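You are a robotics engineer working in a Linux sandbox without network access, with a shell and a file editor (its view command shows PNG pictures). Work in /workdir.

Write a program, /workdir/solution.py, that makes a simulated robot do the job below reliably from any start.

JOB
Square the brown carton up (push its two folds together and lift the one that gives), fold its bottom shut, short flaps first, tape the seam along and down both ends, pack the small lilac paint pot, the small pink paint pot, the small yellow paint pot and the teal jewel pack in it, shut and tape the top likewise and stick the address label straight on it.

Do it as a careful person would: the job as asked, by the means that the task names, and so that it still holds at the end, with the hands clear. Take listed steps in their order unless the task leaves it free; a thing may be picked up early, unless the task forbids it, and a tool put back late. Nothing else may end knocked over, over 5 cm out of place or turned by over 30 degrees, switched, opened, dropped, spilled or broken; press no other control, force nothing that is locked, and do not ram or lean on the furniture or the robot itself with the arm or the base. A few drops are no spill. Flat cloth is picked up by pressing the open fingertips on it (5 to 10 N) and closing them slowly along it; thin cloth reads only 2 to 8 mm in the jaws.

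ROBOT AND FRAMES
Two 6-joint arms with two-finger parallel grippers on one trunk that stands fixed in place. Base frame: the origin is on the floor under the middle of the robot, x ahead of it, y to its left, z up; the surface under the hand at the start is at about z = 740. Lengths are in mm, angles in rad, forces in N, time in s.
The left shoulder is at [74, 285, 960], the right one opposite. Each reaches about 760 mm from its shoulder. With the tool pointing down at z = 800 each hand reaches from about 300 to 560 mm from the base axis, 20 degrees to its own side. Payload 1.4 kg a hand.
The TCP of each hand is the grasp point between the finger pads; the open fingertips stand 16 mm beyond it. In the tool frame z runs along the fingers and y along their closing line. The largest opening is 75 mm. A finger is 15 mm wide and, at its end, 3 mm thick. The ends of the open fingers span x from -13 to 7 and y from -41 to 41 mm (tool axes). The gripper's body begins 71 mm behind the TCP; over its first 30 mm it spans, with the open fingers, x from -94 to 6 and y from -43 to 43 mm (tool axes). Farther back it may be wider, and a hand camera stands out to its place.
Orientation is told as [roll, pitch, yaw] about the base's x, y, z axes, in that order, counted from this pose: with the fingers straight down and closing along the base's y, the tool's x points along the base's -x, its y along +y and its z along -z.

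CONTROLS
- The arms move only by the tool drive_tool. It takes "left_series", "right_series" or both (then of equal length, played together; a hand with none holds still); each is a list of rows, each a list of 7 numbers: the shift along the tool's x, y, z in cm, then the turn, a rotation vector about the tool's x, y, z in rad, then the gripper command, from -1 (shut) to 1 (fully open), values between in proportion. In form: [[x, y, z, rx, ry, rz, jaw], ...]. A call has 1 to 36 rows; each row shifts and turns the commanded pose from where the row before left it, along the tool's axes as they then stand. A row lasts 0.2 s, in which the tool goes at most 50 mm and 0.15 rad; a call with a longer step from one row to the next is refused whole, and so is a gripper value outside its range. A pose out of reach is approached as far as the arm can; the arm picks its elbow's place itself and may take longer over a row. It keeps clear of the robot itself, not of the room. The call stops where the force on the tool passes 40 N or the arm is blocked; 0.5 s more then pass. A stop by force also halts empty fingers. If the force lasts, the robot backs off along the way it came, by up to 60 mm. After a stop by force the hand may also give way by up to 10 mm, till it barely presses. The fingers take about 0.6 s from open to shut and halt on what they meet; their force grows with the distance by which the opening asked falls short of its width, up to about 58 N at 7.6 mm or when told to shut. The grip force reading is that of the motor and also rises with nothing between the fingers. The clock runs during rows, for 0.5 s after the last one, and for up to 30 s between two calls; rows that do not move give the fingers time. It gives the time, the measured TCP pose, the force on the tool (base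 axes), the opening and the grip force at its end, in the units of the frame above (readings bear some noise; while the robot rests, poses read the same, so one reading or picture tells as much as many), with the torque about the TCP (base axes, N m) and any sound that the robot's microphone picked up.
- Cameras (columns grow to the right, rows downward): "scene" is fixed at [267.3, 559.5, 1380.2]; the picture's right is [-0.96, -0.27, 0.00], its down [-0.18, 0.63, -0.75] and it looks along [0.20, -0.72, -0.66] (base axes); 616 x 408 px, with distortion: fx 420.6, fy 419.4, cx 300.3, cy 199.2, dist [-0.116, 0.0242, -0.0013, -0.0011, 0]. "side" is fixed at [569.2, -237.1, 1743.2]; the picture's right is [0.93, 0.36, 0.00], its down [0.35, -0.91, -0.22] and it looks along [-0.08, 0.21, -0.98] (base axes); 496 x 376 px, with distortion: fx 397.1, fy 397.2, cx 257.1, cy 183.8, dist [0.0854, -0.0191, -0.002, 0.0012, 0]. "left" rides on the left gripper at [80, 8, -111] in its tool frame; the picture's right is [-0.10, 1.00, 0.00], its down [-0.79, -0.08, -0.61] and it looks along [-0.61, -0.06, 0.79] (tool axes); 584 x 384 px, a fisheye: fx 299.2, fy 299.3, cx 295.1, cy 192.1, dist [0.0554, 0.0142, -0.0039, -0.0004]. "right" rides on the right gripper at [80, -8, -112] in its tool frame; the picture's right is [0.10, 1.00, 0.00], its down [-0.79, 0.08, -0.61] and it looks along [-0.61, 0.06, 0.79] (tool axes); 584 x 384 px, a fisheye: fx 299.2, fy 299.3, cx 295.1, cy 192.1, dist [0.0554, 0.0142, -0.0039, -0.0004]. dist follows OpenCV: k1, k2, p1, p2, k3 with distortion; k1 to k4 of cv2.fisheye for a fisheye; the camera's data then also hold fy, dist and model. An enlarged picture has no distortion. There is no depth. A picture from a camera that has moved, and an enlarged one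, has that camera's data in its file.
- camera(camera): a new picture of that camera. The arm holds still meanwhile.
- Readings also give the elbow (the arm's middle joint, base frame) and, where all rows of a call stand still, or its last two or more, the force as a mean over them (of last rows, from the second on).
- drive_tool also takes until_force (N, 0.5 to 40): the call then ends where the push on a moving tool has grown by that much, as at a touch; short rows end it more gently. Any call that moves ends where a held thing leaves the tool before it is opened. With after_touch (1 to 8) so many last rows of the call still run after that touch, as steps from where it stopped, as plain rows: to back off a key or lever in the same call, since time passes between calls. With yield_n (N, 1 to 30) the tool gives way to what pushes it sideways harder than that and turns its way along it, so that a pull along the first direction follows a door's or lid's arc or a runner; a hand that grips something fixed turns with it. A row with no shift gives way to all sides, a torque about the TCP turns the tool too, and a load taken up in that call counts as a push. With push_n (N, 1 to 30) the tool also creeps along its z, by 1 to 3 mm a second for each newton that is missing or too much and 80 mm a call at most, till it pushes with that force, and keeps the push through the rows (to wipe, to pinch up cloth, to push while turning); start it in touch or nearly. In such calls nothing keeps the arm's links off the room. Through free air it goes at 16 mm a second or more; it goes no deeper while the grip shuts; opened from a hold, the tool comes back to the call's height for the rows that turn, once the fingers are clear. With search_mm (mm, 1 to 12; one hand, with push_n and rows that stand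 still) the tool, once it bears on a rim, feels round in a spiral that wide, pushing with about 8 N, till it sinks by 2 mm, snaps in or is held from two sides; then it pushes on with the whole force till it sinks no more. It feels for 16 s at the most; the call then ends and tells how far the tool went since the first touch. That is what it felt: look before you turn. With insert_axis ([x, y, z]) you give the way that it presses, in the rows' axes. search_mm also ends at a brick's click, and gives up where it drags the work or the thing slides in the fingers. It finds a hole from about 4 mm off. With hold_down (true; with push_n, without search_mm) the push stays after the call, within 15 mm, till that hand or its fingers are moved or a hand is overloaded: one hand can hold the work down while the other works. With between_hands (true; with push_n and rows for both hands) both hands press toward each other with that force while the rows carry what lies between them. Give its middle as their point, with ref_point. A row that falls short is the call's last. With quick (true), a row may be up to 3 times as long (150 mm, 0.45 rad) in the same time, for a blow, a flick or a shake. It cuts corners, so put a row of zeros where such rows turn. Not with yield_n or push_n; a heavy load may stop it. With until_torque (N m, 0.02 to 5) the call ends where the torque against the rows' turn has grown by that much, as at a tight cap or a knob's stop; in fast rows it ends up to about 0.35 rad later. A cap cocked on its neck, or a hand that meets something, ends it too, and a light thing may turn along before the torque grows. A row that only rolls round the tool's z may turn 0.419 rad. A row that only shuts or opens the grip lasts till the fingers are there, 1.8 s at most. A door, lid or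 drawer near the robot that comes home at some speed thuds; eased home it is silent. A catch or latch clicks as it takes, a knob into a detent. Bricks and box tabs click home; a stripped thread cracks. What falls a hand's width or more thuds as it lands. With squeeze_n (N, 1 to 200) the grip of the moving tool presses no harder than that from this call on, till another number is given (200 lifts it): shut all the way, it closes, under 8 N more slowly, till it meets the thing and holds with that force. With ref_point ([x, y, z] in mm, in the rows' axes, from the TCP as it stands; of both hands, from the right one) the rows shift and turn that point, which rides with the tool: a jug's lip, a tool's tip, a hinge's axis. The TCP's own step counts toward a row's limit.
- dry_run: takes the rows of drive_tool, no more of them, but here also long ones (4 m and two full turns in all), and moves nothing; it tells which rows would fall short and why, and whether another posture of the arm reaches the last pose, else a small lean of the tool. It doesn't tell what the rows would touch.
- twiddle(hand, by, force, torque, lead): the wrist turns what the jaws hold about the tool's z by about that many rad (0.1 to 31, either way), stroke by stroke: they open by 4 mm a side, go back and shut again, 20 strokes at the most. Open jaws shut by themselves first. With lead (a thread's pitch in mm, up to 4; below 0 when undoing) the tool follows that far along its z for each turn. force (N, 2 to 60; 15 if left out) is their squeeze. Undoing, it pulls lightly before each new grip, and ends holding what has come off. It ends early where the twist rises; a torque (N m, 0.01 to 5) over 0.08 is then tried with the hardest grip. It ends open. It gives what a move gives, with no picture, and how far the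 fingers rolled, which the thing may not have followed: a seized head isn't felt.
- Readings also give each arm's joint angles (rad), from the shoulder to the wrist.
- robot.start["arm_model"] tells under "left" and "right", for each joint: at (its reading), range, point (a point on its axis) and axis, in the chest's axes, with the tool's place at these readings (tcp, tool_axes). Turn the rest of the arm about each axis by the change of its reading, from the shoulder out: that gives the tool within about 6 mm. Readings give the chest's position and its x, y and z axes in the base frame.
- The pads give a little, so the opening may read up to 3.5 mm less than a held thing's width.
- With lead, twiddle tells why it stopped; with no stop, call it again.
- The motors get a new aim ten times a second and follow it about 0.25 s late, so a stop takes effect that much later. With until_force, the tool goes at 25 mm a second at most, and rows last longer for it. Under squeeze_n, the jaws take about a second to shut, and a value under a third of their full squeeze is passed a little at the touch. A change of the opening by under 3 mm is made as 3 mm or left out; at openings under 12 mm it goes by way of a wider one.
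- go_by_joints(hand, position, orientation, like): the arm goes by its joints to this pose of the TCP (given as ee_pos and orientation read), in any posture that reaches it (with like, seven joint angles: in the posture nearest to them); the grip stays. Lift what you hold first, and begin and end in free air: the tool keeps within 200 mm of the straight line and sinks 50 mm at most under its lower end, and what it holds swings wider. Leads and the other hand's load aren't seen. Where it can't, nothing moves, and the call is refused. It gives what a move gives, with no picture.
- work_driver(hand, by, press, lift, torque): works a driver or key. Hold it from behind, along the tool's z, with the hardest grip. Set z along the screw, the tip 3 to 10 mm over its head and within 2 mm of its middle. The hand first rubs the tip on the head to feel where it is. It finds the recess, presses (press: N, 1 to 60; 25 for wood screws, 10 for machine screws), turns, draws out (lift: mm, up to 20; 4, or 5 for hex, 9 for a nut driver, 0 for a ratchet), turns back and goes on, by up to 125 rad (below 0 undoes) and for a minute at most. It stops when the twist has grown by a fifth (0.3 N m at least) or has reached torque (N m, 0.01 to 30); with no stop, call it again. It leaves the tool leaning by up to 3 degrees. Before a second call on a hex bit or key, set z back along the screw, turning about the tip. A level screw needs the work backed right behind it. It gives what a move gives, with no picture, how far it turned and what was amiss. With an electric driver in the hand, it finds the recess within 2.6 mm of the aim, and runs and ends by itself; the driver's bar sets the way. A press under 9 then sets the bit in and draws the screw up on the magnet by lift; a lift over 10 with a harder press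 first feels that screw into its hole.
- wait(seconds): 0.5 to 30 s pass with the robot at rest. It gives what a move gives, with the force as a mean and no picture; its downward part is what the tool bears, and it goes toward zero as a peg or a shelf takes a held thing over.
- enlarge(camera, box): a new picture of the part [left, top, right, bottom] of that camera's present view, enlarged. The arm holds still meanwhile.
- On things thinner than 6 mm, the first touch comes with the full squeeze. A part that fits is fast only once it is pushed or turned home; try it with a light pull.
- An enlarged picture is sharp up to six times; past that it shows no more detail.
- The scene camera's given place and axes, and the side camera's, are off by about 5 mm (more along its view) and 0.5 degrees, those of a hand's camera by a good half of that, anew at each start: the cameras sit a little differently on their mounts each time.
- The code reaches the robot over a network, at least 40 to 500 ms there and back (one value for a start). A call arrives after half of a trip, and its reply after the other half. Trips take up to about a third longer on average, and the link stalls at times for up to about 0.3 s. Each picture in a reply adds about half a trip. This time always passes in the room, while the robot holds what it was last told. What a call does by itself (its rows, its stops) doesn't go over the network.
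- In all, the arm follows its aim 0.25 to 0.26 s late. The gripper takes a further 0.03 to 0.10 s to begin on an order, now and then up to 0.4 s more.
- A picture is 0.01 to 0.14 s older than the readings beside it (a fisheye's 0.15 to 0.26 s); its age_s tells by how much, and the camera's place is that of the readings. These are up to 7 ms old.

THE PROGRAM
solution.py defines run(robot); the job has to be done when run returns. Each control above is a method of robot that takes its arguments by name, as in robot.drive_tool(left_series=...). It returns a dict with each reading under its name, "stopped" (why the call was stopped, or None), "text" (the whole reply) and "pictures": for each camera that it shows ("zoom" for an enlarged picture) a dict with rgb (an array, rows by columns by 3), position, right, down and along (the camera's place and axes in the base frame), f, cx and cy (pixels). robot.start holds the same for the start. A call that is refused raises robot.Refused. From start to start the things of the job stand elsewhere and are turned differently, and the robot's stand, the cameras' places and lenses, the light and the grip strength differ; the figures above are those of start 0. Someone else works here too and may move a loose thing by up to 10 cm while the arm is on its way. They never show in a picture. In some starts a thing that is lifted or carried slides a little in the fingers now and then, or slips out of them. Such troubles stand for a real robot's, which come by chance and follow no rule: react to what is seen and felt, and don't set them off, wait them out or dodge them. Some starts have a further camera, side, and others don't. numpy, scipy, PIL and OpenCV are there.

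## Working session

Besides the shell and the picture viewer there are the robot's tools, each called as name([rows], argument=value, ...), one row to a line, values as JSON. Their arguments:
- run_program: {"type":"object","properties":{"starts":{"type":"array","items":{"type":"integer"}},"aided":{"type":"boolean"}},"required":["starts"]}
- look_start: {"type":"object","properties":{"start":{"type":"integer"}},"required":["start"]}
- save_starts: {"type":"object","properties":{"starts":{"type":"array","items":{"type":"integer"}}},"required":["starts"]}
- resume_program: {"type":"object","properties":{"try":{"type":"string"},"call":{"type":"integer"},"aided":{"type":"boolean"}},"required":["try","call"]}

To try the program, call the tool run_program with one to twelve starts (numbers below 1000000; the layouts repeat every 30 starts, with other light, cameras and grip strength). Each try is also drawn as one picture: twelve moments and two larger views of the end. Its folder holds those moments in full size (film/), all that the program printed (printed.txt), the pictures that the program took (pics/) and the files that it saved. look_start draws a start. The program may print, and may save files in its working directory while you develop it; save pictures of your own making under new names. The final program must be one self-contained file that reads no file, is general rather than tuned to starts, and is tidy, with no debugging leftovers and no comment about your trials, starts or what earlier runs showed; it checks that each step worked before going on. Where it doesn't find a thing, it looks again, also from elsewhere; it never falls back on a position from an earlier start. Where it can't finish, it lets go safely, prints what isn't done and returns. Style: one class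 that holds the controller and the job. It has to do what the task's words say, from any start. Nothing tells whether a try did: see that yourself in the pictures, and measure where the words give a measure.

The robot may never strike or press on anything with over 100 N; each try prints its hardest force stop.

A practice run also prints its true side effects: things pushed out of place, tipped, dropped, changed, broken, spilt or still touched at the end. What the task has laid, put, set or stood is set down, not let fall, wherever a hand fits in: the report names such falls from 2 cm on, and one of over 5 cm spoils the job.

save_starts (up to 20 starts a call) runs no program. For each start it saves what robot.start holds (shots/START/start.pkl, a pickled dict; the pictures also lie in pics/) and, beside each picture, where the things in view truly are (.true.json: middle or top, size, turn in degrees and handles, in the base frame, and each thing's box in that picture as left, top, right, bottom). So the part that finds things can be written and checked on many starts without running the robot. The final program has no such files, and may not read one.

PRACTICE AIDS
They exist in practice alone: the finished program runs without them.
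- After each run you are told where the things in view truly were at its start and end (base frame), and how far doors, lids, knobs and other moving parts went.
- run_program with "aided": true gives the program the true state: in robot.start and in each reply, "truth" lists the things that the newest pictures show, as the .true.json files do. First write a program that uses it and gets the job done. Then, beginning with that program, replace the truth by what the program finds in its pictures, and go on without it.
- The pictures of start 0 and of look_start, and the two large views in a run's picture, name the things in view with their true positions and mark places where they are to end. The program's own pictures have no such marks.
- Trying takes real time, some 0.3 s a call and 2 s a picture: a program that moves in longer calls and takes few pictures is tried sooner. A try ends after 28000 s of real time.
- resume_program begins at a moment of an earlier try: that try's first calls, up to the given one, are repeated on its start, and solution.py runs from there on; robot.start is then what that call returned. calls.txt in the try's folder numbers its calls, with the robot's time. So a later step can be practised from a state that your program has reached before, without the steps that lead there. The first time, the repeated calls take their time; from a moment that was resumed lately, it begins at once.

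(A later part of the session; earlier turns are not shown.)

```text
truly, at the end (base frame, mm): brown carton middle [418.0, -67.0, 792.0], turned -138.0 degrees; address label middle [389.0, -33.0, 845.0], turned -49.0 degrees; red tape gun middle [415.0, 216.0, 769.0], turned 8.0 degrees; brown carton right wall middle [282.0, -86.0, 792.0], turned to 88.2 degrees (shut 90.0, open 0.0); brown carton right top flap middle [310.0, -60.0, 838.0], turned to 91.2 degrees (shut 90.0, open 0.0); folded teal t-shirt middle [513.0, 445.0, 771.0], turned -89.0 degrees; label feeder middle [526.0, -334.0, 777.0], turned -115.0 degrees; folded teal t-shirt middle [523.0, 449.0, 750.0], turned -91.0 degrees; brown carton back wall middle [312.0, 44.0, 792.0], turned to 91.8 degrees (shut 90.0, open 0.0); brown carton back top flap middle [338.0, 16.0, 843.0], turned to 90.3 degrees (shut 90.0, open 0.0); brown carton front top flap middle [393.0, -38.0, 843.0], turned to 90.4 degrees (shut 90.0, open 0.0); brown carton left top flap middle [421.0, 37.0, 835.0], turned to 95.7 degrees (shut 90.0, open 0.0)
truly, parts that move: brown carton left bottom flap turns from 90 (shut) to 0 (open) degrees: 0 at the start, -0.2 to 164.6 on the way, 89.7 at the end; brown carton front bottom flap turns from 90 (shut) to 0 (open) degrees: 0 at the start, 0 to 90.6 on the way, 90 at the end; brown carton left wall turns from 90 (shut) to 0 (open) degrees: 2 at the start, 2 to 135 on the way, 88.2 at the end; brown carton back bottom flap turns from 90 (shut) to 0 (open) degrees: 0 at the start, -0.3 to 90.4 on the way, 90 at the end; brown carton back wall turns from 90 (shut) to 0 (open) degrees: 178 at the start, 45 to 178 on the way, 91.8 at the end; brown carton left top flap turns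 from 90 (shut) to 0 (open) degrees: 0 at the start, -0.2 to 168 on the way, 95.7 at the end; brown carton front top flap turns from 90 (shut) to 0 (open) degrees: 0 at the start, 0 to 90.6 on the way, 90.4 at the end; brown carton back top flap turns from 90 (shut) to 0 (open) degrees: 0 at the start, -1.3 to 90.4 on the way, 90.3 at the end
The parcel is packed, taped and labelled.

start 27: the program ran to its end; ended at 1537 s after 1029 calls; force stops 1, the hardest at 41 N; side effects: none; picture: runs/100_start27/film.png
truly, at the start (base frame, mm): brown carton middle [443.0, 105.0, 742.0], turned -90.0 degrees; small lilac paint pot middle [447.0, -185.0, 759.0], turned 100.0 degrees; brown carton inside top [398.0, 105.0, 818.0], turned -90.0 degrees; small pink paint pot middle [348.0, -185.0, 759.0], turned -14.0 degrees; small yellow paint pot middle [462.0, -385.0, 759.0], turned 63.0 degrees; teal jewel pack middle [263.0, -328.0, 753.0], turned -32.0 degrees; address label middle [538.0, -270.0, 815.0], turned -90.0 degrees; brown carton back bottom flap middle [354.0, -45.0, 751.0], turned to 0.0 degrees (shut 90.0, open 0.0); brown carton front bottom flap middle [354.0, 105.0, 742.0], turned to 0.0 degrees (shut 90.0, open 0.0); brown carton left bottom flap middle [358.0, 140.0, 748.0], turned to 0.0 degrees (shut 90.0, open 0.0); brown carton right bottom flap middle [358.0, -80.0, 744.0], turned to -0.0 degrees (shut 90.0, open 0.0); brown carton back wall middle [443.0, -45.0, 751.0], turned to 178.0 degrees (shut 90.0, open 0.0); brown carton left wall middle [443.0, 140.0, 748.0], turned to 2.0 degrees (shut 90.0, open 0.0); brown carton back top flap middle [532.0, -45.0, 751.0], turned to 0.0 degrees (shut 90.0, open 0.0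); brown carton front top flap middle [532.0, 105.0, 742.0], turned to 0.0 degrees (shut 90.0, open 0.0); brown carton left top flap middle [528.0, 140.0, 748.0], turned to 0.0 degrees (shut 90.0, open 0.0)
truly, at the end (base frame, mm): brown carton middle [423.0, -41.0, 792.0], turned -158.0 degrees; address label middle [410.0, 4.0, 845.0], turned -69.0 degrees; red tape gun middle [438.0, 316.0, 769.0], turned 10.0 degrees; brown carton back wall middle [362.0, 100.0, 792.0], turned to 92.2 degrees (shut 90.0, open 0.0); brown carton back top flap middle [376.0, 64.0, 843.0], turned to 90.3 degrees (shut 90.0, open 0.0); brown carton right wall middle [288.0, -12.0, 792.0], turned to 87.8 degrees (shut 90.0, open 0.0); brown carton right top flap middle [323.0, 4.0, 837.0], turned to 93.6 degrees (shut 90.0, open 0.0); label feeder middle [564.0, -270.0, 777.0], turned -90.0 degrees; brown carton left top flap middle [461.0, 56.0, 839.0], turned to 90.3 degrees (shut 90.0, open 0.0)
truly, parts that move: brown carton back bottom flap turns from 90 (shut) to 0 (open) degrees: 0 at the start, 0 to 90 on the way, 90 at the end; brown carton front bottom flap turns from 90 (shut) to 0 (open) degrees: 0 at the start, 0 to 90.4 on the way, 90 at the end; brown carton left bottom flap turns from 90 (shut) to 0 (open) degrees: 0 at the start, 0 to 159.6 on the way, 89.7 at the end; brown carton right bottom flap turns from 90 (shut) to 0 (open) degrees: -0 at the start, -0 to 167.9 on the way, 89.7 at the end; brown carton back wall turns from 90 (shut) to 0 (open) degrees: 178 at the start, 45 to 178 on the way, 92.2 at the end; brown carton left wall turns from 90 (shut) to 0 (open) degrees: 2 at the start, 2 to 135 on the way, 87.8 at the end; brown carton back top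 flap turns from 90 (shut) to 0 (open) degrees: 0 at the start, 0 to 90.5 on the way, 90.3 at the end; brown carton front top flap turns from 90 (shut) to 0 (open) degrees: 0 at the start, -4.7 to 90.3 on the way, 90 at the end
The parcel is packed, taped and labelled.

start 28: the program ran to its end; ended at 1736 s after 1289 calls; force stops 0; side effects: none; picture: runs/100_start28/film.png
truly, at the start (base frame, mm): brown carton middle [467.0, 92.0, 742.0], turned -123.0 degrees; small lilac paint pot middle [423.0, -235.0, 759.0], turned 151.0 degrees; brown carton inside top [429.0, 117.0, 818.0], turned -123.0 degrees; small pink paint pot middle [470.0, -329.0, 759.0], turned -155.0 degrees; small yellow paint pot middle [339.0, -266.0, 759.0], turned -104.0 degrees; teal jewel pack middle [376.0, -395.0, 753.0], turned 10.0 degrees; address label middle [583.0, -272.0, 815.0], turned -60.0 degrees; brown carton back bottom flap middle [311.0, 15.0, 751.0], turned to 0.0 degrees (shut 90.0, open 0.0); brown carton right bottom flap middle [295.0, -17.0, 744.0], turned to -0.0 degrees (shut 90.0, open 0.0); brown carton back wall middle [386.0, -34.0, 751.0], turned to 178.0 degrees (shut 90.0, open 0.0); brown carton right wall middle [366.0, -63.0, 744.0], turned to 2.0 degrees (shut 90.0, open 0.0); brown carton front bottom flap middle [392.0, 141.0, 742.0], turned to 0.0 degrees (shut 90.0, open 0.0); brown carton right top flap middle [438.0, -109.0, 744.0], turned to -0.0 degrees (shut 90.0, open 0.0); brown carton left bottom flap middle [415.0, 168.0, 748.0], turned to 0.0 degrees (shut 90.0, open 0.0); brown carton back top flap middle [460.0, -82.0, 751.0], turned to 0.0 degrees (shut 90.0, open 0.0); brown carton left wall middle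 [486.0, 122.0, 748.0], turned to 2.0 degrees (shut 90.0, open 0.0)
truly, at the end (base frame, mm): brown carton middle [442.0, -67.0, 792.0], turned -156.0 degrees; address label middle [428.0, -29.0, 845.0], turned -72.0 degrees; red tape gun middle [488.0, 316.0, 769.0], turned 10.0 degrees; brown carton back wall middle [380.0, 73.0, 792.0], turned to 90.1 degrees (shut 90.0, open 0.0); brown carton right top flap middle [344.0, -27.0, 839.0], turned to 90.6 degrees (shut 90.0, open 0.0); brown carton right wall middle [309.0, -42.0, 792.0], turned to 89.9 degrees (shut 90.0, open 0.0); brown carton back top flap middle [395.0, 38.0, 843.0], turned to 90.4 degrees (shut 90.0, open 0.0); brown carton front top flap middle [427.0, -32.0, 843.0], turned to 90.4 degrees (shut 90.0, open 0.0)
truly, parts that move: brown carton back bottom flap turns from 90 (shut) to 0 (open) degrees: 0 at the start, -1 to 90.5 on the way, 90 at the end; brown carton right bottom flap turns from 90 (shut) to 0 (open) degrees: -0 at the start, -0 to 162.8 on the way, 89.7 at the end; brown carton back wall turns from 90 (shut) to 0 (open) degrees: 178 at the start, 45 to 178 on the way, 90.1 at the end; brown carton right wall turns from 90 (shut) to 0 (open) degrees: 2 at the start, 2 to 135 on the way, 89.9 at the end; brown carton front bottom flap turns from 90 (shut) to 0 (open) degrees: 0 at the start, -1.8 to 90.6 on the way, 90 at the end; brown carton right top flap turns from 90 (shut) to 0 (open) degrees: -0 at the start, -0 to 149 on the way, 90.6 at the end; brown carton left bottom flap turns from 90 (shut) to 0 (open) degrees: 0 at the start, 0 to 166.2 on the way, 89.8 at the end; brown carton back top flap turns from 90 (shut) to 0 (open) degrees: 0 at the start, -1.3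 to 90.5 on the way, 90.4 at the end
Taping once more: the tape does not take
Taping once more: the tape does not take
Taping once more: the left hand cannot get at the carton
Taping once more: the tape does not stick down the far wall
The parcel is packed, taped and labelled.

start 29: the program ran to its end; ended at 613 s after 324 calls; force stops 0; side effects: none; picture: runs/100_start29/film.png
truly, at the start (base frame, mm): brown carton middle [421.0, 95.0, 742.0], turned -35.0 degrees; small lilac paint pot middle [412.0, -192.0, 759.0], turned 88.0 degrees; brown carton inside top [395.0, 58.0, 818.0], turned -35.0 degrees; small pink paint pot middle [415.0, -384.0, 759.0], turned -142.0 degrees; small yellow paint pot middle [399.0, -291.0, 759.0], turned 86.0 degrees; teal jewel pack middle [312.0, -306.0, 753.0], turned 160.0 degrees; address label middle [555.0, -335.0, 815.0], turned -124.0 degrees; brown carton left bottom flap middle [343.0, 46.0, 748.0], turned to 0.0 degrees (shut 90.0, open 0.0); brown carton front bottom flap middle [370.0, 22.0, 742.0], turned to 0.0 degrees (shut 90.0, open 0.0); brown carton left wall middle [393.0, 115.0, 748.0], turned to 2.0 degrees (shut 90.0, open 0.0); brown carton back bottom flap middle [492.0, -65.0, 751.0], turned to 0.0 degrees (shut 90.0, open 0.0); brown carton left top flap middle [442.0, 184.0, 748.0], turned to 0.0 degrees (shut 90.0, open 0.0); brown carton right bottom flap middle [523.0, -82.0, 744.0], turned to -0.0 degrees (shut 90.0, open 0.0); brown carton back wall middle [543.0, 8.0, 751.0], turned to 178.0 degrees (shut 90.0, open 0.0); brown carton front top flap middle [473.0, 167.0, 742.0], turned to 0.0 degrees (shut 90.0, open 0.0); label feeder middle [577.0, -350.0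, 777.0], turned -124.0 degrees
truly, at the end (base frame, mm): brown carton middle [209.0, 136.0, 861.0], turned -88.0 degrees; small lilac paint pot middle [318.0, -416.0, 759.0], turned 81.0 degrees; brown carton inside top [284.0, 139.0, 909.0], turned -88.0 degrees; small pink paint pot middle [415.0, -384.0, 759.0], turned -142.0 degrees; small yellow paint pot middle [399.0, -291.0, 759.0], turned 86.0 degrees; teal jewel pack middle [312.0, -306.0, 753.0], turned 160.0 degrees; address label middle [555.0, -335.0, 815.0], turned -124.0 degrees; brown carton left bottom flap middle [281.0, 212.0, 911.0], turned to 88.6 degrees (shut 90.0, open 0.0); brown carton left wall middle [282.0, 250.0, 864.0], turned to 89.2 degrees (shut 90.0, open 0.0); brown carton front bottom flap middle [236.0, 137.0, 938.0], turned to 49.9 degrees (shut 90.0, open 0.0); brown carton left top flap middle [285.0, 249.0, 779.0], turned to 0.9 degrees (shut 90.0, open 0.0); brown carton back bottom flap middle [359.0, 140.0, 955.0], turned to 1.4 degrees (shut 90.0, open 0.0); brown carton back wall middle [363.0, 140.0, 867.0], turned to 90.8 degrees (shut 90.0, open 0.0); brown carton right bottom flap middle [287.0, 64.0, 908.0], turned to 94.7 degrees (shut 90.0, open 0.0); brown carton front top flap middle [215.0, 137.0, 773.0], turned to 4.2 degrees (shut 90.0, open 0.0); brown carton back top flap middle [365.0, 140.0, 778.0], turned to 0.8 degrees (shut 90.0, open 0.0)
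truly, parts that move: brown carton left bottom flap turns from 90 (shut) to 0 (open) degrees: 0 at the start, 0 to 157.2 on the way, 88.6 at the end; brown carton front bottom flap turns from 90 (shut) to 0 (open) degrees: 0 at the start, -1.5 to 90.5 on the way, 49.9 at the end; brown carton left wall turns from 90 (shut) to 0 (open) degrees: 2 at the start, 2 to 135 on the way, 89.2 at the end; brown carton back bottom flap turns from 90 (shut) to 0 (open) degrees: 0 at the start, -1.1 to 4.6 on the way, 1.4 at the end; brown carton left top flap turns from 90 (shut) to 0 (open) degrees: 0 at the start, -2.7 to 1.4 on the way, 0.9 at the end; brown carton right bottom flap turns from 90 (shut) to 0 (open) degrees: -0 at the start, -0 to 167.6 on the way, 94.7 at the end; brown carton back wall turns from 90 (shut) to 0 (open) degrees: 178 at the start, 45 to 178 on the way, 90.8 at the end; brown carton front top flap turns from 90 (shut) to 0 (open) degrees: 0 at the start, 0 to 15.3 on the way, 4.2 at the end
Trying to shut and tape the bottom: the carton is not to be seen
Trying to shut and tape the bottom: the carton is not to be seen
Trying to shut and tape the bottom: the left hand cannot get at the carton
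Not done: shut and tape the bottom, turn the carton over, pack the goods, shut and tape the top, stick the label on, put the tape gun back

start 39: the program ran to its end; ended at 1548 s after 986 calls; force stops 0; side effects: none; picture: runs/100_start39/film.png
truly, at the start (base frame, mm): brown carton middle [451.0, -1.0, 742.0], turned -104.0 degrees; small lilac paint pot middle [575.0, -399.0, 759.0], turned -88.0 degrees; brown carton inside top [408.0, 10.0, 818.0], turned -104.0 degrees; small pink paint pot middle [415.0, -318.0, 759.0], turned 46.0 degrees; small yellow paint pot middle [252.0, -390.0, 759.0], turned -180.0 degrees; teal jewel pack middle [292.0, -300.0, 753.0], turned 10.0 degrees; address label middle [573.0, -283.0, 815.0], turned -95.0 degrees; brown carton back bottom flap middle [328.0, -124.0, 751.0], turned to 0.0 degrees (shut 90.0, open 0.0); brown carton front bottom flap middle [365.0, 21.0, 742.0], turned to 0.0 degrees (shut 90.0, open 0.0); brown carton left bottom flap middle [378.0, 54.0, 748.0], turned to 0.0 degrees (shut 90.0, open 0.0); brown carton right bottom flap middle [323.0, -159.0, 744.0], turned to -0.0 degrees (shut 90.0, open 0.0); brown carton back wall middle [414.0, -146.0, 751.0], turned to 178.0 degrees (shut 90.0, open 0.0); brown carton left wall middle [460.0, 33.0, 748.0], turned to 2.0 degrees (shut 90.0, open 0.0); brown carton back top flap middle [500.0, -168.0, 751.0], turned to 0.0 degrees (shut 90.0, open 0.0); brown carton front top flap middle [537.0, -23.0, 742.0], turned to 0.0 degrees (shut 90.0, open 0.0); brown carton left top flap middle [542.0, 12.0, 748.0], turned to 0.0 degrees (shut 90.0, open 0.0)
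truly, at the end (base frame, mm): brown carton middle [430.0, -65.0, 792.0], turned -155.0 degrees; address label middle [406.0, -22.0, 845.0], turned -66.0 degrees; red tape gun middle [388.0, 268.0, 769.0], turned 11.0 degrees; brown carton back wall middle [361.0, 73.0, 792.0], turned to 91.5 degrees (shut 90.0, open 0.0); brown carton right top flap middle [328.0, -27.0, 839.0], turned to 90.0 degrees (shut 90.0, open 0.0); brown carton right wall middle [294.0, -44.0, 792.0], turned to 88.5 degrees (shut 90.0, open 0.0); brown carton back top flap middle [377.0, 38.0, 843.0], turned to 90.3 degrees (shut 90.0, open 0.0); brown carton front top flap middle [414.0, -30.0, 843.0], turned to 90.3 degrees (shut 90.0, open 0.0); folded teal t-shirt middle [563.0, 496.0, 771.0], turned -89.0 degrees
truly, parts that move: brown carton back bottom flap turns from 90 (shut) to 0 (open) degrees: 0 at the start, -0.1 to 90.4 on the way, 90 at the end; brown carton front bottom flap turns from 90 (shut) to 0 (open) degrees: 0 at the start, 0 to 90.5 on the way, 90 at the end; brown carton left bottom flap turns from 90 (shut) to 0 (open) degrees: 0 at the start, 0 to 166 on the way, 89.7 at the end; brown carton right bottom flap turns from 90 (shut) to 0 (open) degrees: -0 at the start, -0 to 158.7 on the way, 89.7 at the end; brown carton back wall turns from 90 (shut) to 0 (open) degrees: 178 at the start, 45 to 178 on the way, 91.5 at the end; brown carton left wall turns from 90 (shut) to 0 (open) degrees: 2 at the start, 2 to 135 on the way, 88.5 at the end; brown carton back top flap turns from 90 (shut) to 0 (open) degrees: 0 at the start, -3.3 to 90.4 on the way, 90.3 at the end; brown carton front top flap turns from 90 (shut) to 0 (open) degrees: 0 at the start, -3.9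 to 90.5 on the way, 90.3 at the end
The parcel is packed, taped and labelled.

start 40: the program ran to its end; ended at 626 s after 354 calls; force stops 4, the hardest at 44 N; side effects: none; picture: runs/100_start40/film.png
truly, at the start (base frame, mm): brown carton middle [524.0, 26.0, 742.0], turned -82.0 degrees; small lilac paint pot middle [468.0, -292.0, 759.0], turned 54.0 degrees; brown carton inside top [480.0, 20.0, 818.0], turned -82.0 degrees; small pink paint pot middle [399.0, -383.0, 759.0], turned -94.0 degrees; small yellow paint pot middle [388.0, -279.0, 759.0], turned -143.0 degrees; teal jewel pack middle [579.0, -412.0, 753.0], turned -94.0 degrees; address label middle [664.0, -290.0, 815.0], turned -89.0 degrees; brown carton left bottom flap middle [435.0, 50.0, 748.0], turned to 0.0 degrees (shut 90.0, open 0.0); brown carton front bottom flap middle [436.0, 14.0, 742.0], turned to 0.0 degrees (shut 90.0, open 0.0); brown carton right bottom flap middle [465.0, -168.0, 744.0], turned to -0.0 degrees (shut 90.0, open 0.0); brown carton back bottom flap middle [456.0, -134.0, 751.0], turned to 0.0 degrees (shut 90.0, open 0.0); brown carton left wall middle [519.0, 61.0, 748.0], turned to 2.0 degrees (shut 90.0, open 0.0); brown carton back wall middle [544.0, -122.0, 751.0], turned to 178.0 degrees (shut 90.0, open 0.0); brown carton left top flap middle [603.0, 73.0, 748.0], turned to 0.0 degrees (shut 90.0, open 0.0); brown carton front top flap middle [612.0, 38.0, 742.0], turned to 0.0 degrees (shut 90.0, open 0.0); red tape gun middle [537.0, 264.0, 769.0], turned 10.0 degrees
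truly, at the end (base frame, mm): brown carton middle [336.0, 38.0, 866.0], turned -36.0 degrees; small lilac paint pot middle [468.0, -292.0, 759.0], turned 54.0 degrees; brown carton inside top [381.0, 100.0, 911.0], turned -36.0 degrees; small pink paint pot middle [399.0, -383.0, 759.0], turned -94.0 degrees; small yellow paint pot middle [388.0, -279.0, 759.0], turned -143.0 degrees; teal jewel pack middle [579.0, -412.0, 753.0], turned -94.0 degrees; address label middle [664.0, -290.0, 815.0], turned -89.0 degrees; brown carton left bottom flap middle [323.0, 108.0, 951.0], turned to 3.3 degrees (shut 90.0, open 0.0); brown carton left wall middle [323.0, 110.0, 866.0], turned to 39.3 degrees (shut 90.0, open 0.0); brown carton front bottom flap middle [336.0, 37.0, 955.0], turned to -1.4 degrees (shut 90.0, open 0.0); brown carton left top flap middle [323.0, 110.0, 782.0], turned to 0.8 degrees (shut 90.0, open 0.0); brown carton front top flap middle [336.0, 37.0, 778.0], turned to -0.3 degrees (shut 90.0, open 0.0); brown carton back bottom flap middle [488.0, 50.0, 955.0], turned to -1.1 degrees (shut 90.0, open 0.0); red tape gun middle [536.0, 272.0, 769.0], turned 5.0 degrees
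truly, parts that move: brown carton left bottom flap turns from 90 (shut) to 0 (open) degrees: 0 at the start, 0 to 5.9 on the way, 3.3 at the end; brown carton front bottom flap turns from 90 (shut) to 0 (open) degrees: 0 at the start, -5.8 to 0.1 on the way, -1.4 at the end; brown carton right bottom flap turns from 90 (shut) to 0 (open) degrees: -0 at the start, -0 to 5.5 on the way, 3.6 at the end; brown carton back bottom flap turns from 90 (shut) to 0 (open) degrees: 0 at the start, -4.7 to 0.4 on the way, -1.1 at the end; brown carton left wall turns from 90 (shut) to 0 (open) degrees: 2 at the start, 2 to 135 on the way, 39.3 at the end; brown carton back wall turns from 90 (shut) to 0 (open) degrees: 178 at the start, 45 to 178 on the way, 140.7 at the end; brown carton left top flap turns from 90 (shut) to 0 (open) degrees: 0 at the start, -0.9 to 2.5 on the way, 0.8 at the end; brown carton front top flap turns from 90 (shut) to 0 (open) degrees: 0 at the start, -0.3 to 1.4 on the way, -0.3 at the end
Trying to shut and tape the bottom: the carton is not to be seen
Trying to shut and tape the bottom: the carton is not to be seen
Trying to shut and tape the bottom: the carton is not to be seen
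Not done: shut and tape the bottom, turn the carton over, pack the goods, shut and tape the top, stick the label on, put the tape gun back

start 42: the program ran to its end; ended at 1278 s after 818 calls; force stops 0; side effects: none; picture: runs/100_start42/film.png
truly, at the start (base frame, mm): brown carton middle [421.0, 219.0, 742.0], turned -38.0 degrees; small lilac paint pot middle [605.0, -66.0, 759.0], turned -57.0 degrees; brown carton inside top [393.0, 184.0, 818.0], turned -38.0 degrees; small pink paint pot middle [467.0, -82.0, 759.0], turned 165.0 degrees; small yellow paint pot middle [756.0, -78.0, 759.0], turned 25.0 degrees; teal jewel pack middle [653.0, -182.0, 753.0], turned -66.0 degrees; address label middle [667.0, -14.0, 815.0], turned -47.0 degrees; brown carton left bottom flap middle [341.0, 173.0, 748.0], turned to 0.0 degrees (shut 90.0, open 0.0); brown carton left wall middle [393.0, 241.0, 748.0], turned to 2.0 degrees (shut 90.0, open 0.0); brown carton front bottom flap middle [366.0, 149.0, 742.0], turned to 0.0 degrees (shut 90.0, open 0.0); brown carton left top flap middle [445.0, 308.0, 748.0], turned to 0.0 degrees (shut 90.0, open 0.0); brown carton front top flap middle [475.0, 289.0, 742.0], turned to 0.0 degrees (shut 90.0, open 0.0); red tape gun middle [277.0, 383.0, 769.0], turned 54.0 degrees; brown carton back bottom flap middle [485.0, 57.0, 751.0], turned to 0.0 degrees (shut 90.0, open 0.0); brown carton back wall middle [539.0, 127.0, 751.0], turned to 178.0 degrees (shut 90.0, open 0.0); brown carton right bottom flap middle [515.0, 39.0, 744.0], turned to -0.0 degrees (shut 90.0, open 0.0)
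truly, at the end (base frame, mm): brown carton middle [474.0, -33.0, 792.0], turned -130.0 degrees; small lilac paint pot middle [365.0, 24.0, 765.0], turned 168.0 degrees; brown carton inside top [415.0, 16.0, 748.0], turned -130.0 degrees; small pink paint pot middle [423.0, -24.0, 765.0], turned 6.0 degrees; small yellow paint pot middle [753.0, -54.0, 759.0], turned 22.0 degrees; teal jewel pack middle [407.0, 80.0, 760.0], turned 51.0 degrees; address label middle [667.0, -14.0, 815.0], turned -47.0 degrees; red tape gun middle [277.0, 383.0, 769.0], turned 53.0 degrees; folded teal t-shirt middle [189.0, 607.0, 771.0], turned -44.0 degrees; folded teal t-shirt middle [193.0, 617.0, 750.0], turned -46.0 degrees; brown carton right top flap middle [341.0, -73.0, 877.0], turned to -1.5 degrees (shut 90.0, open 0.0); brown carton back top flap middle [354.0, 61.0, 881.0], turned to 1.1 degrees (shut 90.0, open 0.0); brown carton right wall middle [342.0, -72.0, 792.0], turned to 88.2 degrees (shut 90.0, open 0.0); brown carton left top flap middle [485.0, 101.0, 877.0], turned to -1.5 degrees (shut 90.0, open 0.0); brown carton back wall middle [353.0, 62.0, 792.0], turned to 91.8 degrees (shut 90.0, open 0.0)
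truly, parts that move: brown carton left bottom flap turns from 90 (shut) to 0 (open) degrees: 0 at the start, 0 to 166.4 on the way, 89.9 at the end; brown carton left wall turns from 90 (shut) to 0 (open) degrees: 2 at the start, 2 to 135 on the way, 88.2 at the end; brown carton front bottom flap turns from 90 (shut) to 0 (open) degrees: 0 at the start, 0 to 90.6 on the way, 90.2 at the end; brown carton left top flap turns from 90 (shut) to 0 (open) degrees: 0 at the start, -1.5 to 1.2 on the way, -1.5 at the end; brown carton front top flap turns from 90 (shut) to 0 (open) degrees: 0 at the start, -3.6 to 2.1 on the way, -0 at the end; brown carton back bottom flap turns from 90 (shut) to 0 (open) degrees: 0 at the start, -0.2 to 90.3 on the way, 90.1 at the end; brown carton back wall turns from 90 (shut) to 0 (open) degrees: 178 at the start, 45 to 178 on the way, 91.8 at the end; brown carton right bottom flap turns from 90 (shut) to 0 (open) degrees: -0 at the start, -0 to 164.3 on the way, 89.9 at the end
Trying to pack the goods: the right hand cannot get at the yellow pot
Trying to pack the goods: the right hand cannot get at the yellow pot
Trying to pack the goods: the right hand cannot get at the yellow pot
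Not done: pack the goods, shut and tape the top, stick the label on

start 44: the program ran to its end; ended at 1735 s after 964 calls; force stops 0; side effects: none; picture: runs/100_start44/film.png
truly, at the start (base frame, mm): small lilac paint pot middle [641.0, 3.0, 759.0], turned -165.0 degrees; brown carton inside top [384.0, 179.0, 818.0], turned -45.0 degrees; small pink paint pot middle [621.0, -259.0, 759.0], turned -101.0 degrees; small yellow paint pot middle [716.0, -121.0, 759.0], turned -36.0 degrees; teal jewel pack middle [532.0, -160.0, 753.0], turned 174.0 degrees; address label middle [748.0, 13.0, 815.0], turned -45.0 degrees; brown carton left bottom flap middle [331.0, 175.0, 748.0], turned to 0.0 degrees (shut 90.0, open 0.0); brown carton front bottom flap middle [353.0, 148.0, 742.0], turned to 0.0 degrees (shut 90.0, open 0.0); brown carton left wall middle [391.0, 236.0, 748.0], turned to 2.0 degrees (shut 90.0, open 0.0); brown carton back bottom flap middle [459.0, 42.0, 751.0], turned to 0.0 degrees (shut 90.0, open 0.0); brown carton left top flap middle [451.0, 296.0, 748.0], turned to 0.0 degrees (shut 90.0, open 0.0); brown carton front top flap middle [479.0, 274.0, 742.0], turned to 0.0 degrees (shut 90.0, open 0.0); brown carton back wall middle [522.0, 105.0, 751.0], turned to 178.0 degrees (shut 90.0, open 0.0); brown carton right bottom flap middle [487.0, 20.0, 744.0], turned to -0.0 degrees (shut 90.0, open 0.0); red tape gun middle [264.0, 354.0, 769.0], turned 55.0 degrees; brown carton back top flap middle [585.0, 168.0, 751.0], turned to 0.0 degrees (shut 90.0, open 0.0)
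truly, at the end (base frame, mm): brown carton middle [466.0, -36.0, 792.0], turned -151.0 degrees; address label middle [442.0, 0.0, 845.0], turned -60.0 degrees; red tape gun middle [262.0, 359.0, 769.0], turned 55.0 degrees; folded teal t-shirt middle [189.0, 607.0, 771.0], turned -44.0 degrees; folded teal t-shirt middle [193.0, 617.0, 750.0], turned -46.0 degrees; brown carton back wall middle [387.0, 96.0, 792.0], turned to 92.2 degrees (shut 90.0, open 0.0); brown carton back top flap middle [406.0, 62.0, 843.0], turned to 90.3 degrees (shut 90.0, open 0.0); brown carton right wall middle [329.0, -24.0, 792.0], turned to 87.8 degrees (shut 90.0, open 0.0); brown carton right top flap middle [361.0, -5.0, 838.0], turned to 92.1 degrees (shut 90.0, open 0.0)
truly, parts that move: brown carton left bottom flap turns from 90 (shut) to 0 (open) degrees: 0 at the start, 0 to 161.4 on the way, 89.7 at the end; brown carton front bottom flap turns from 90 (shut) to 0 (open) degrees: 0 at the start, -0.2 to 90.5 on the way, 90 at the end; brown carton left wall turns from 90 (shut) to 0 (open) degrees: 2 at the start, 2 to 135 on the way, 87.8 at the end; brown carton back bottom flap turns from 90 (shut) to 0 (open) degrees: 0 at the start, -0.2 to 90.5 on the way, 90 at the end; brown carton left top flap turns from 90 (shut) to 0 (open) degrees: 0 at the start, -1.4 to 161.8 on the way, 92.5 at the end; brown carton front top flap turns from 90 (shut) to 0 (open) degrees: 0 at the start, -0.2 to 90.2 on the way, 90.2 at the end; brown carton back wall turns from 90 (shut) to 0 (open) degrees: 178 at the start, 45 to 178 on the way, 92.2 at the end; brown carton right bottom flap turns from 90 (shut) to 0 (open) degrees: -0 at the start, -0 to 167 on the way, 89.7 at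 the end
The parcel is packed, taped and labelled.

start 48: the program ran to its end; ended at 1457 s after 1008 calls; force stops 0; side effects: none; picture: runs/100_start48/film.png
truly, at the start (base frame, mm): brown carton middle [509.0, -22.0, 742.0], turned -100.0 degrees; small lilac paint pot middle [370.0, -329.0, 759.0], turned 95.0 degrees; brown carton inside top [465.0, -15.0, 818.0], turned -100.0 degrees; small pink paint pot middle [297.0, -229.0, 759.0], turned -137.0 degrees; small yellow paint pot middle [472.0, -331.0, 759.0], turned 10.0 degrees; teal jewel pack middle [389.0, -432.0, 753.0], turned 148.0 degrees; address label middle [496.0, -452.0, 815.0], turned -97.0 degrees; brown carton front bottom flap middle [421.0, -7.0, 742.0], turned to 0.0 degrees (shut 90.0, open 0.0); brown carton back bottom flap middle [396.0, -155.0, 751.0], turned to 0.0 degrees (shut 90.0, open 0.0); brown carton left bottom flap middle [431.0, 27.0, 748.0], turned to 0.0 degrees (shut 90.0, open 0.0); brown carton back wall middle [483.0, -170.0, 751.0], turned to 178.0 degrees (shut 90.0, open 0.0); brown carton left wall middle [515.0, 12.0, 748.0], turned to 2.0 degrees (shut 90.0, open 0.0); label feeder middle [522.0, -455.0, 777.0], turned -97.0 degrees; brown carton back top flap middle [571.0, -185.0, 751.0], turned to 0.0 degrees (shut 90.0, open 0.0); brown carton left top flap middle [599.0, -2.0, 748.0], turned to 0.0 degrees (shut 90.0, open 0.0); brown carton front top flap middle [596.0, -37.0, 742.0], turned to 0.0 degrees (shut 90.0, open 0.0)
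truly, at the end (base frame, mm): brown carton middle [426.0, -78.0, 792.0], turned -163.0 degrees; address label middle [414.0, -36.0, 845.0], turned -73.0 degrees; label feeder middle [522.0, -455.0, 777.0], turned -97.0 degrees; brown carton right top flap middle [330.0, -26.0, 839.0], turned to 89.9 degrees (shut 90.0, open 0.0); red tape gun middle [479.0, 213.0, 769.0], turned 8.0 degrees; brown carton right wall middle [294.0, -38.0, 792.0], turned to 88.0 degrees (shut 90.0, open 0.0); brown carton back wall middle [376.0, 67.0, 792.0], turned to 92.0 degrees (shut 90.0, open 0.0); brown carton back top flap middle [387.0, 31.0, 843.0], turned to 90.2 degrees (shut 90.0, open 0.0); brown carton front top flap middle [415.0, -42.0, 843.0], turned to 90.2 degrees (shut 90.0, open 0.0)
truly, parts that move: brown carton front bottom flap turns from 90 (shut) to 0 (open) degrees: 0 at the start, -0.2 to 90.5 on the way, 90 at the end; brown carton back bottom flap turns from 90 (shut) to 0 (open) degrees: 0 at the start, -0.4 to 90.3 on the way, 90 at the end; brown carton left bottom flap turns from 90 (shut) to 0 (open) degrees: 0 at the start, 0 to 165.9 on the way, 89.7 at the end; brown carton back wall turns from 90 (shut) to 0 (open) degrees: 178 at the start, 45 to 178 on the way, 92 at the end; brown carton left wall turns from 90 (shut) to 0 (open) degrees: 2 at the start, 2 to 135 on the way, 88 at the end; brown carton back top flap turns from 90 (shut) to 0 (open) degrees: 0 at the start, -2.5 to 90.4 on the way, 90.2 at the end; brown carton left top flap turns from 90 (shut) to 0 (open) degrees: 0 at the start, -1.5 to 165.7 on the way, 93 at the end; brown carton front top flap turns from 90 (shut) to 0 (open) degrees: 0 at the start, -0.6 to 90.3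 on the way, 90.2 at the end
Taping once more: the tape does not take
The parcel is packed, taped and labelled.
```

```bash
cd /workdir; ls; wc -l src/*; ls runs | grep '^100_'
```

```text
__pycache__
build.sh
dev
log.txt
pics
runs
shots
solution.py
src
start0
v
x
   273 src/a_math.py
    76 src/b_const.py
   300 src/b_see.py
   285 src/c_motion.py
   190 src/d_calib.py
   143 src/e_find.py
   120 src/f_plan.py
   183 src/g_goods.py
   160 src/h_erect.py
   165 src/i_fold.py
   310 src/j_tape.py
   112 src/k_pack.py
    79 src/l_label.py
    56 src/m_job.py
     4 src/z_run.py
  2456 total
100_start20
100_start22
100_start23
100_start25
100_start27
100_start28
100_start29
100_start39
100_start40
100_start42
100_start44
100_start48
```

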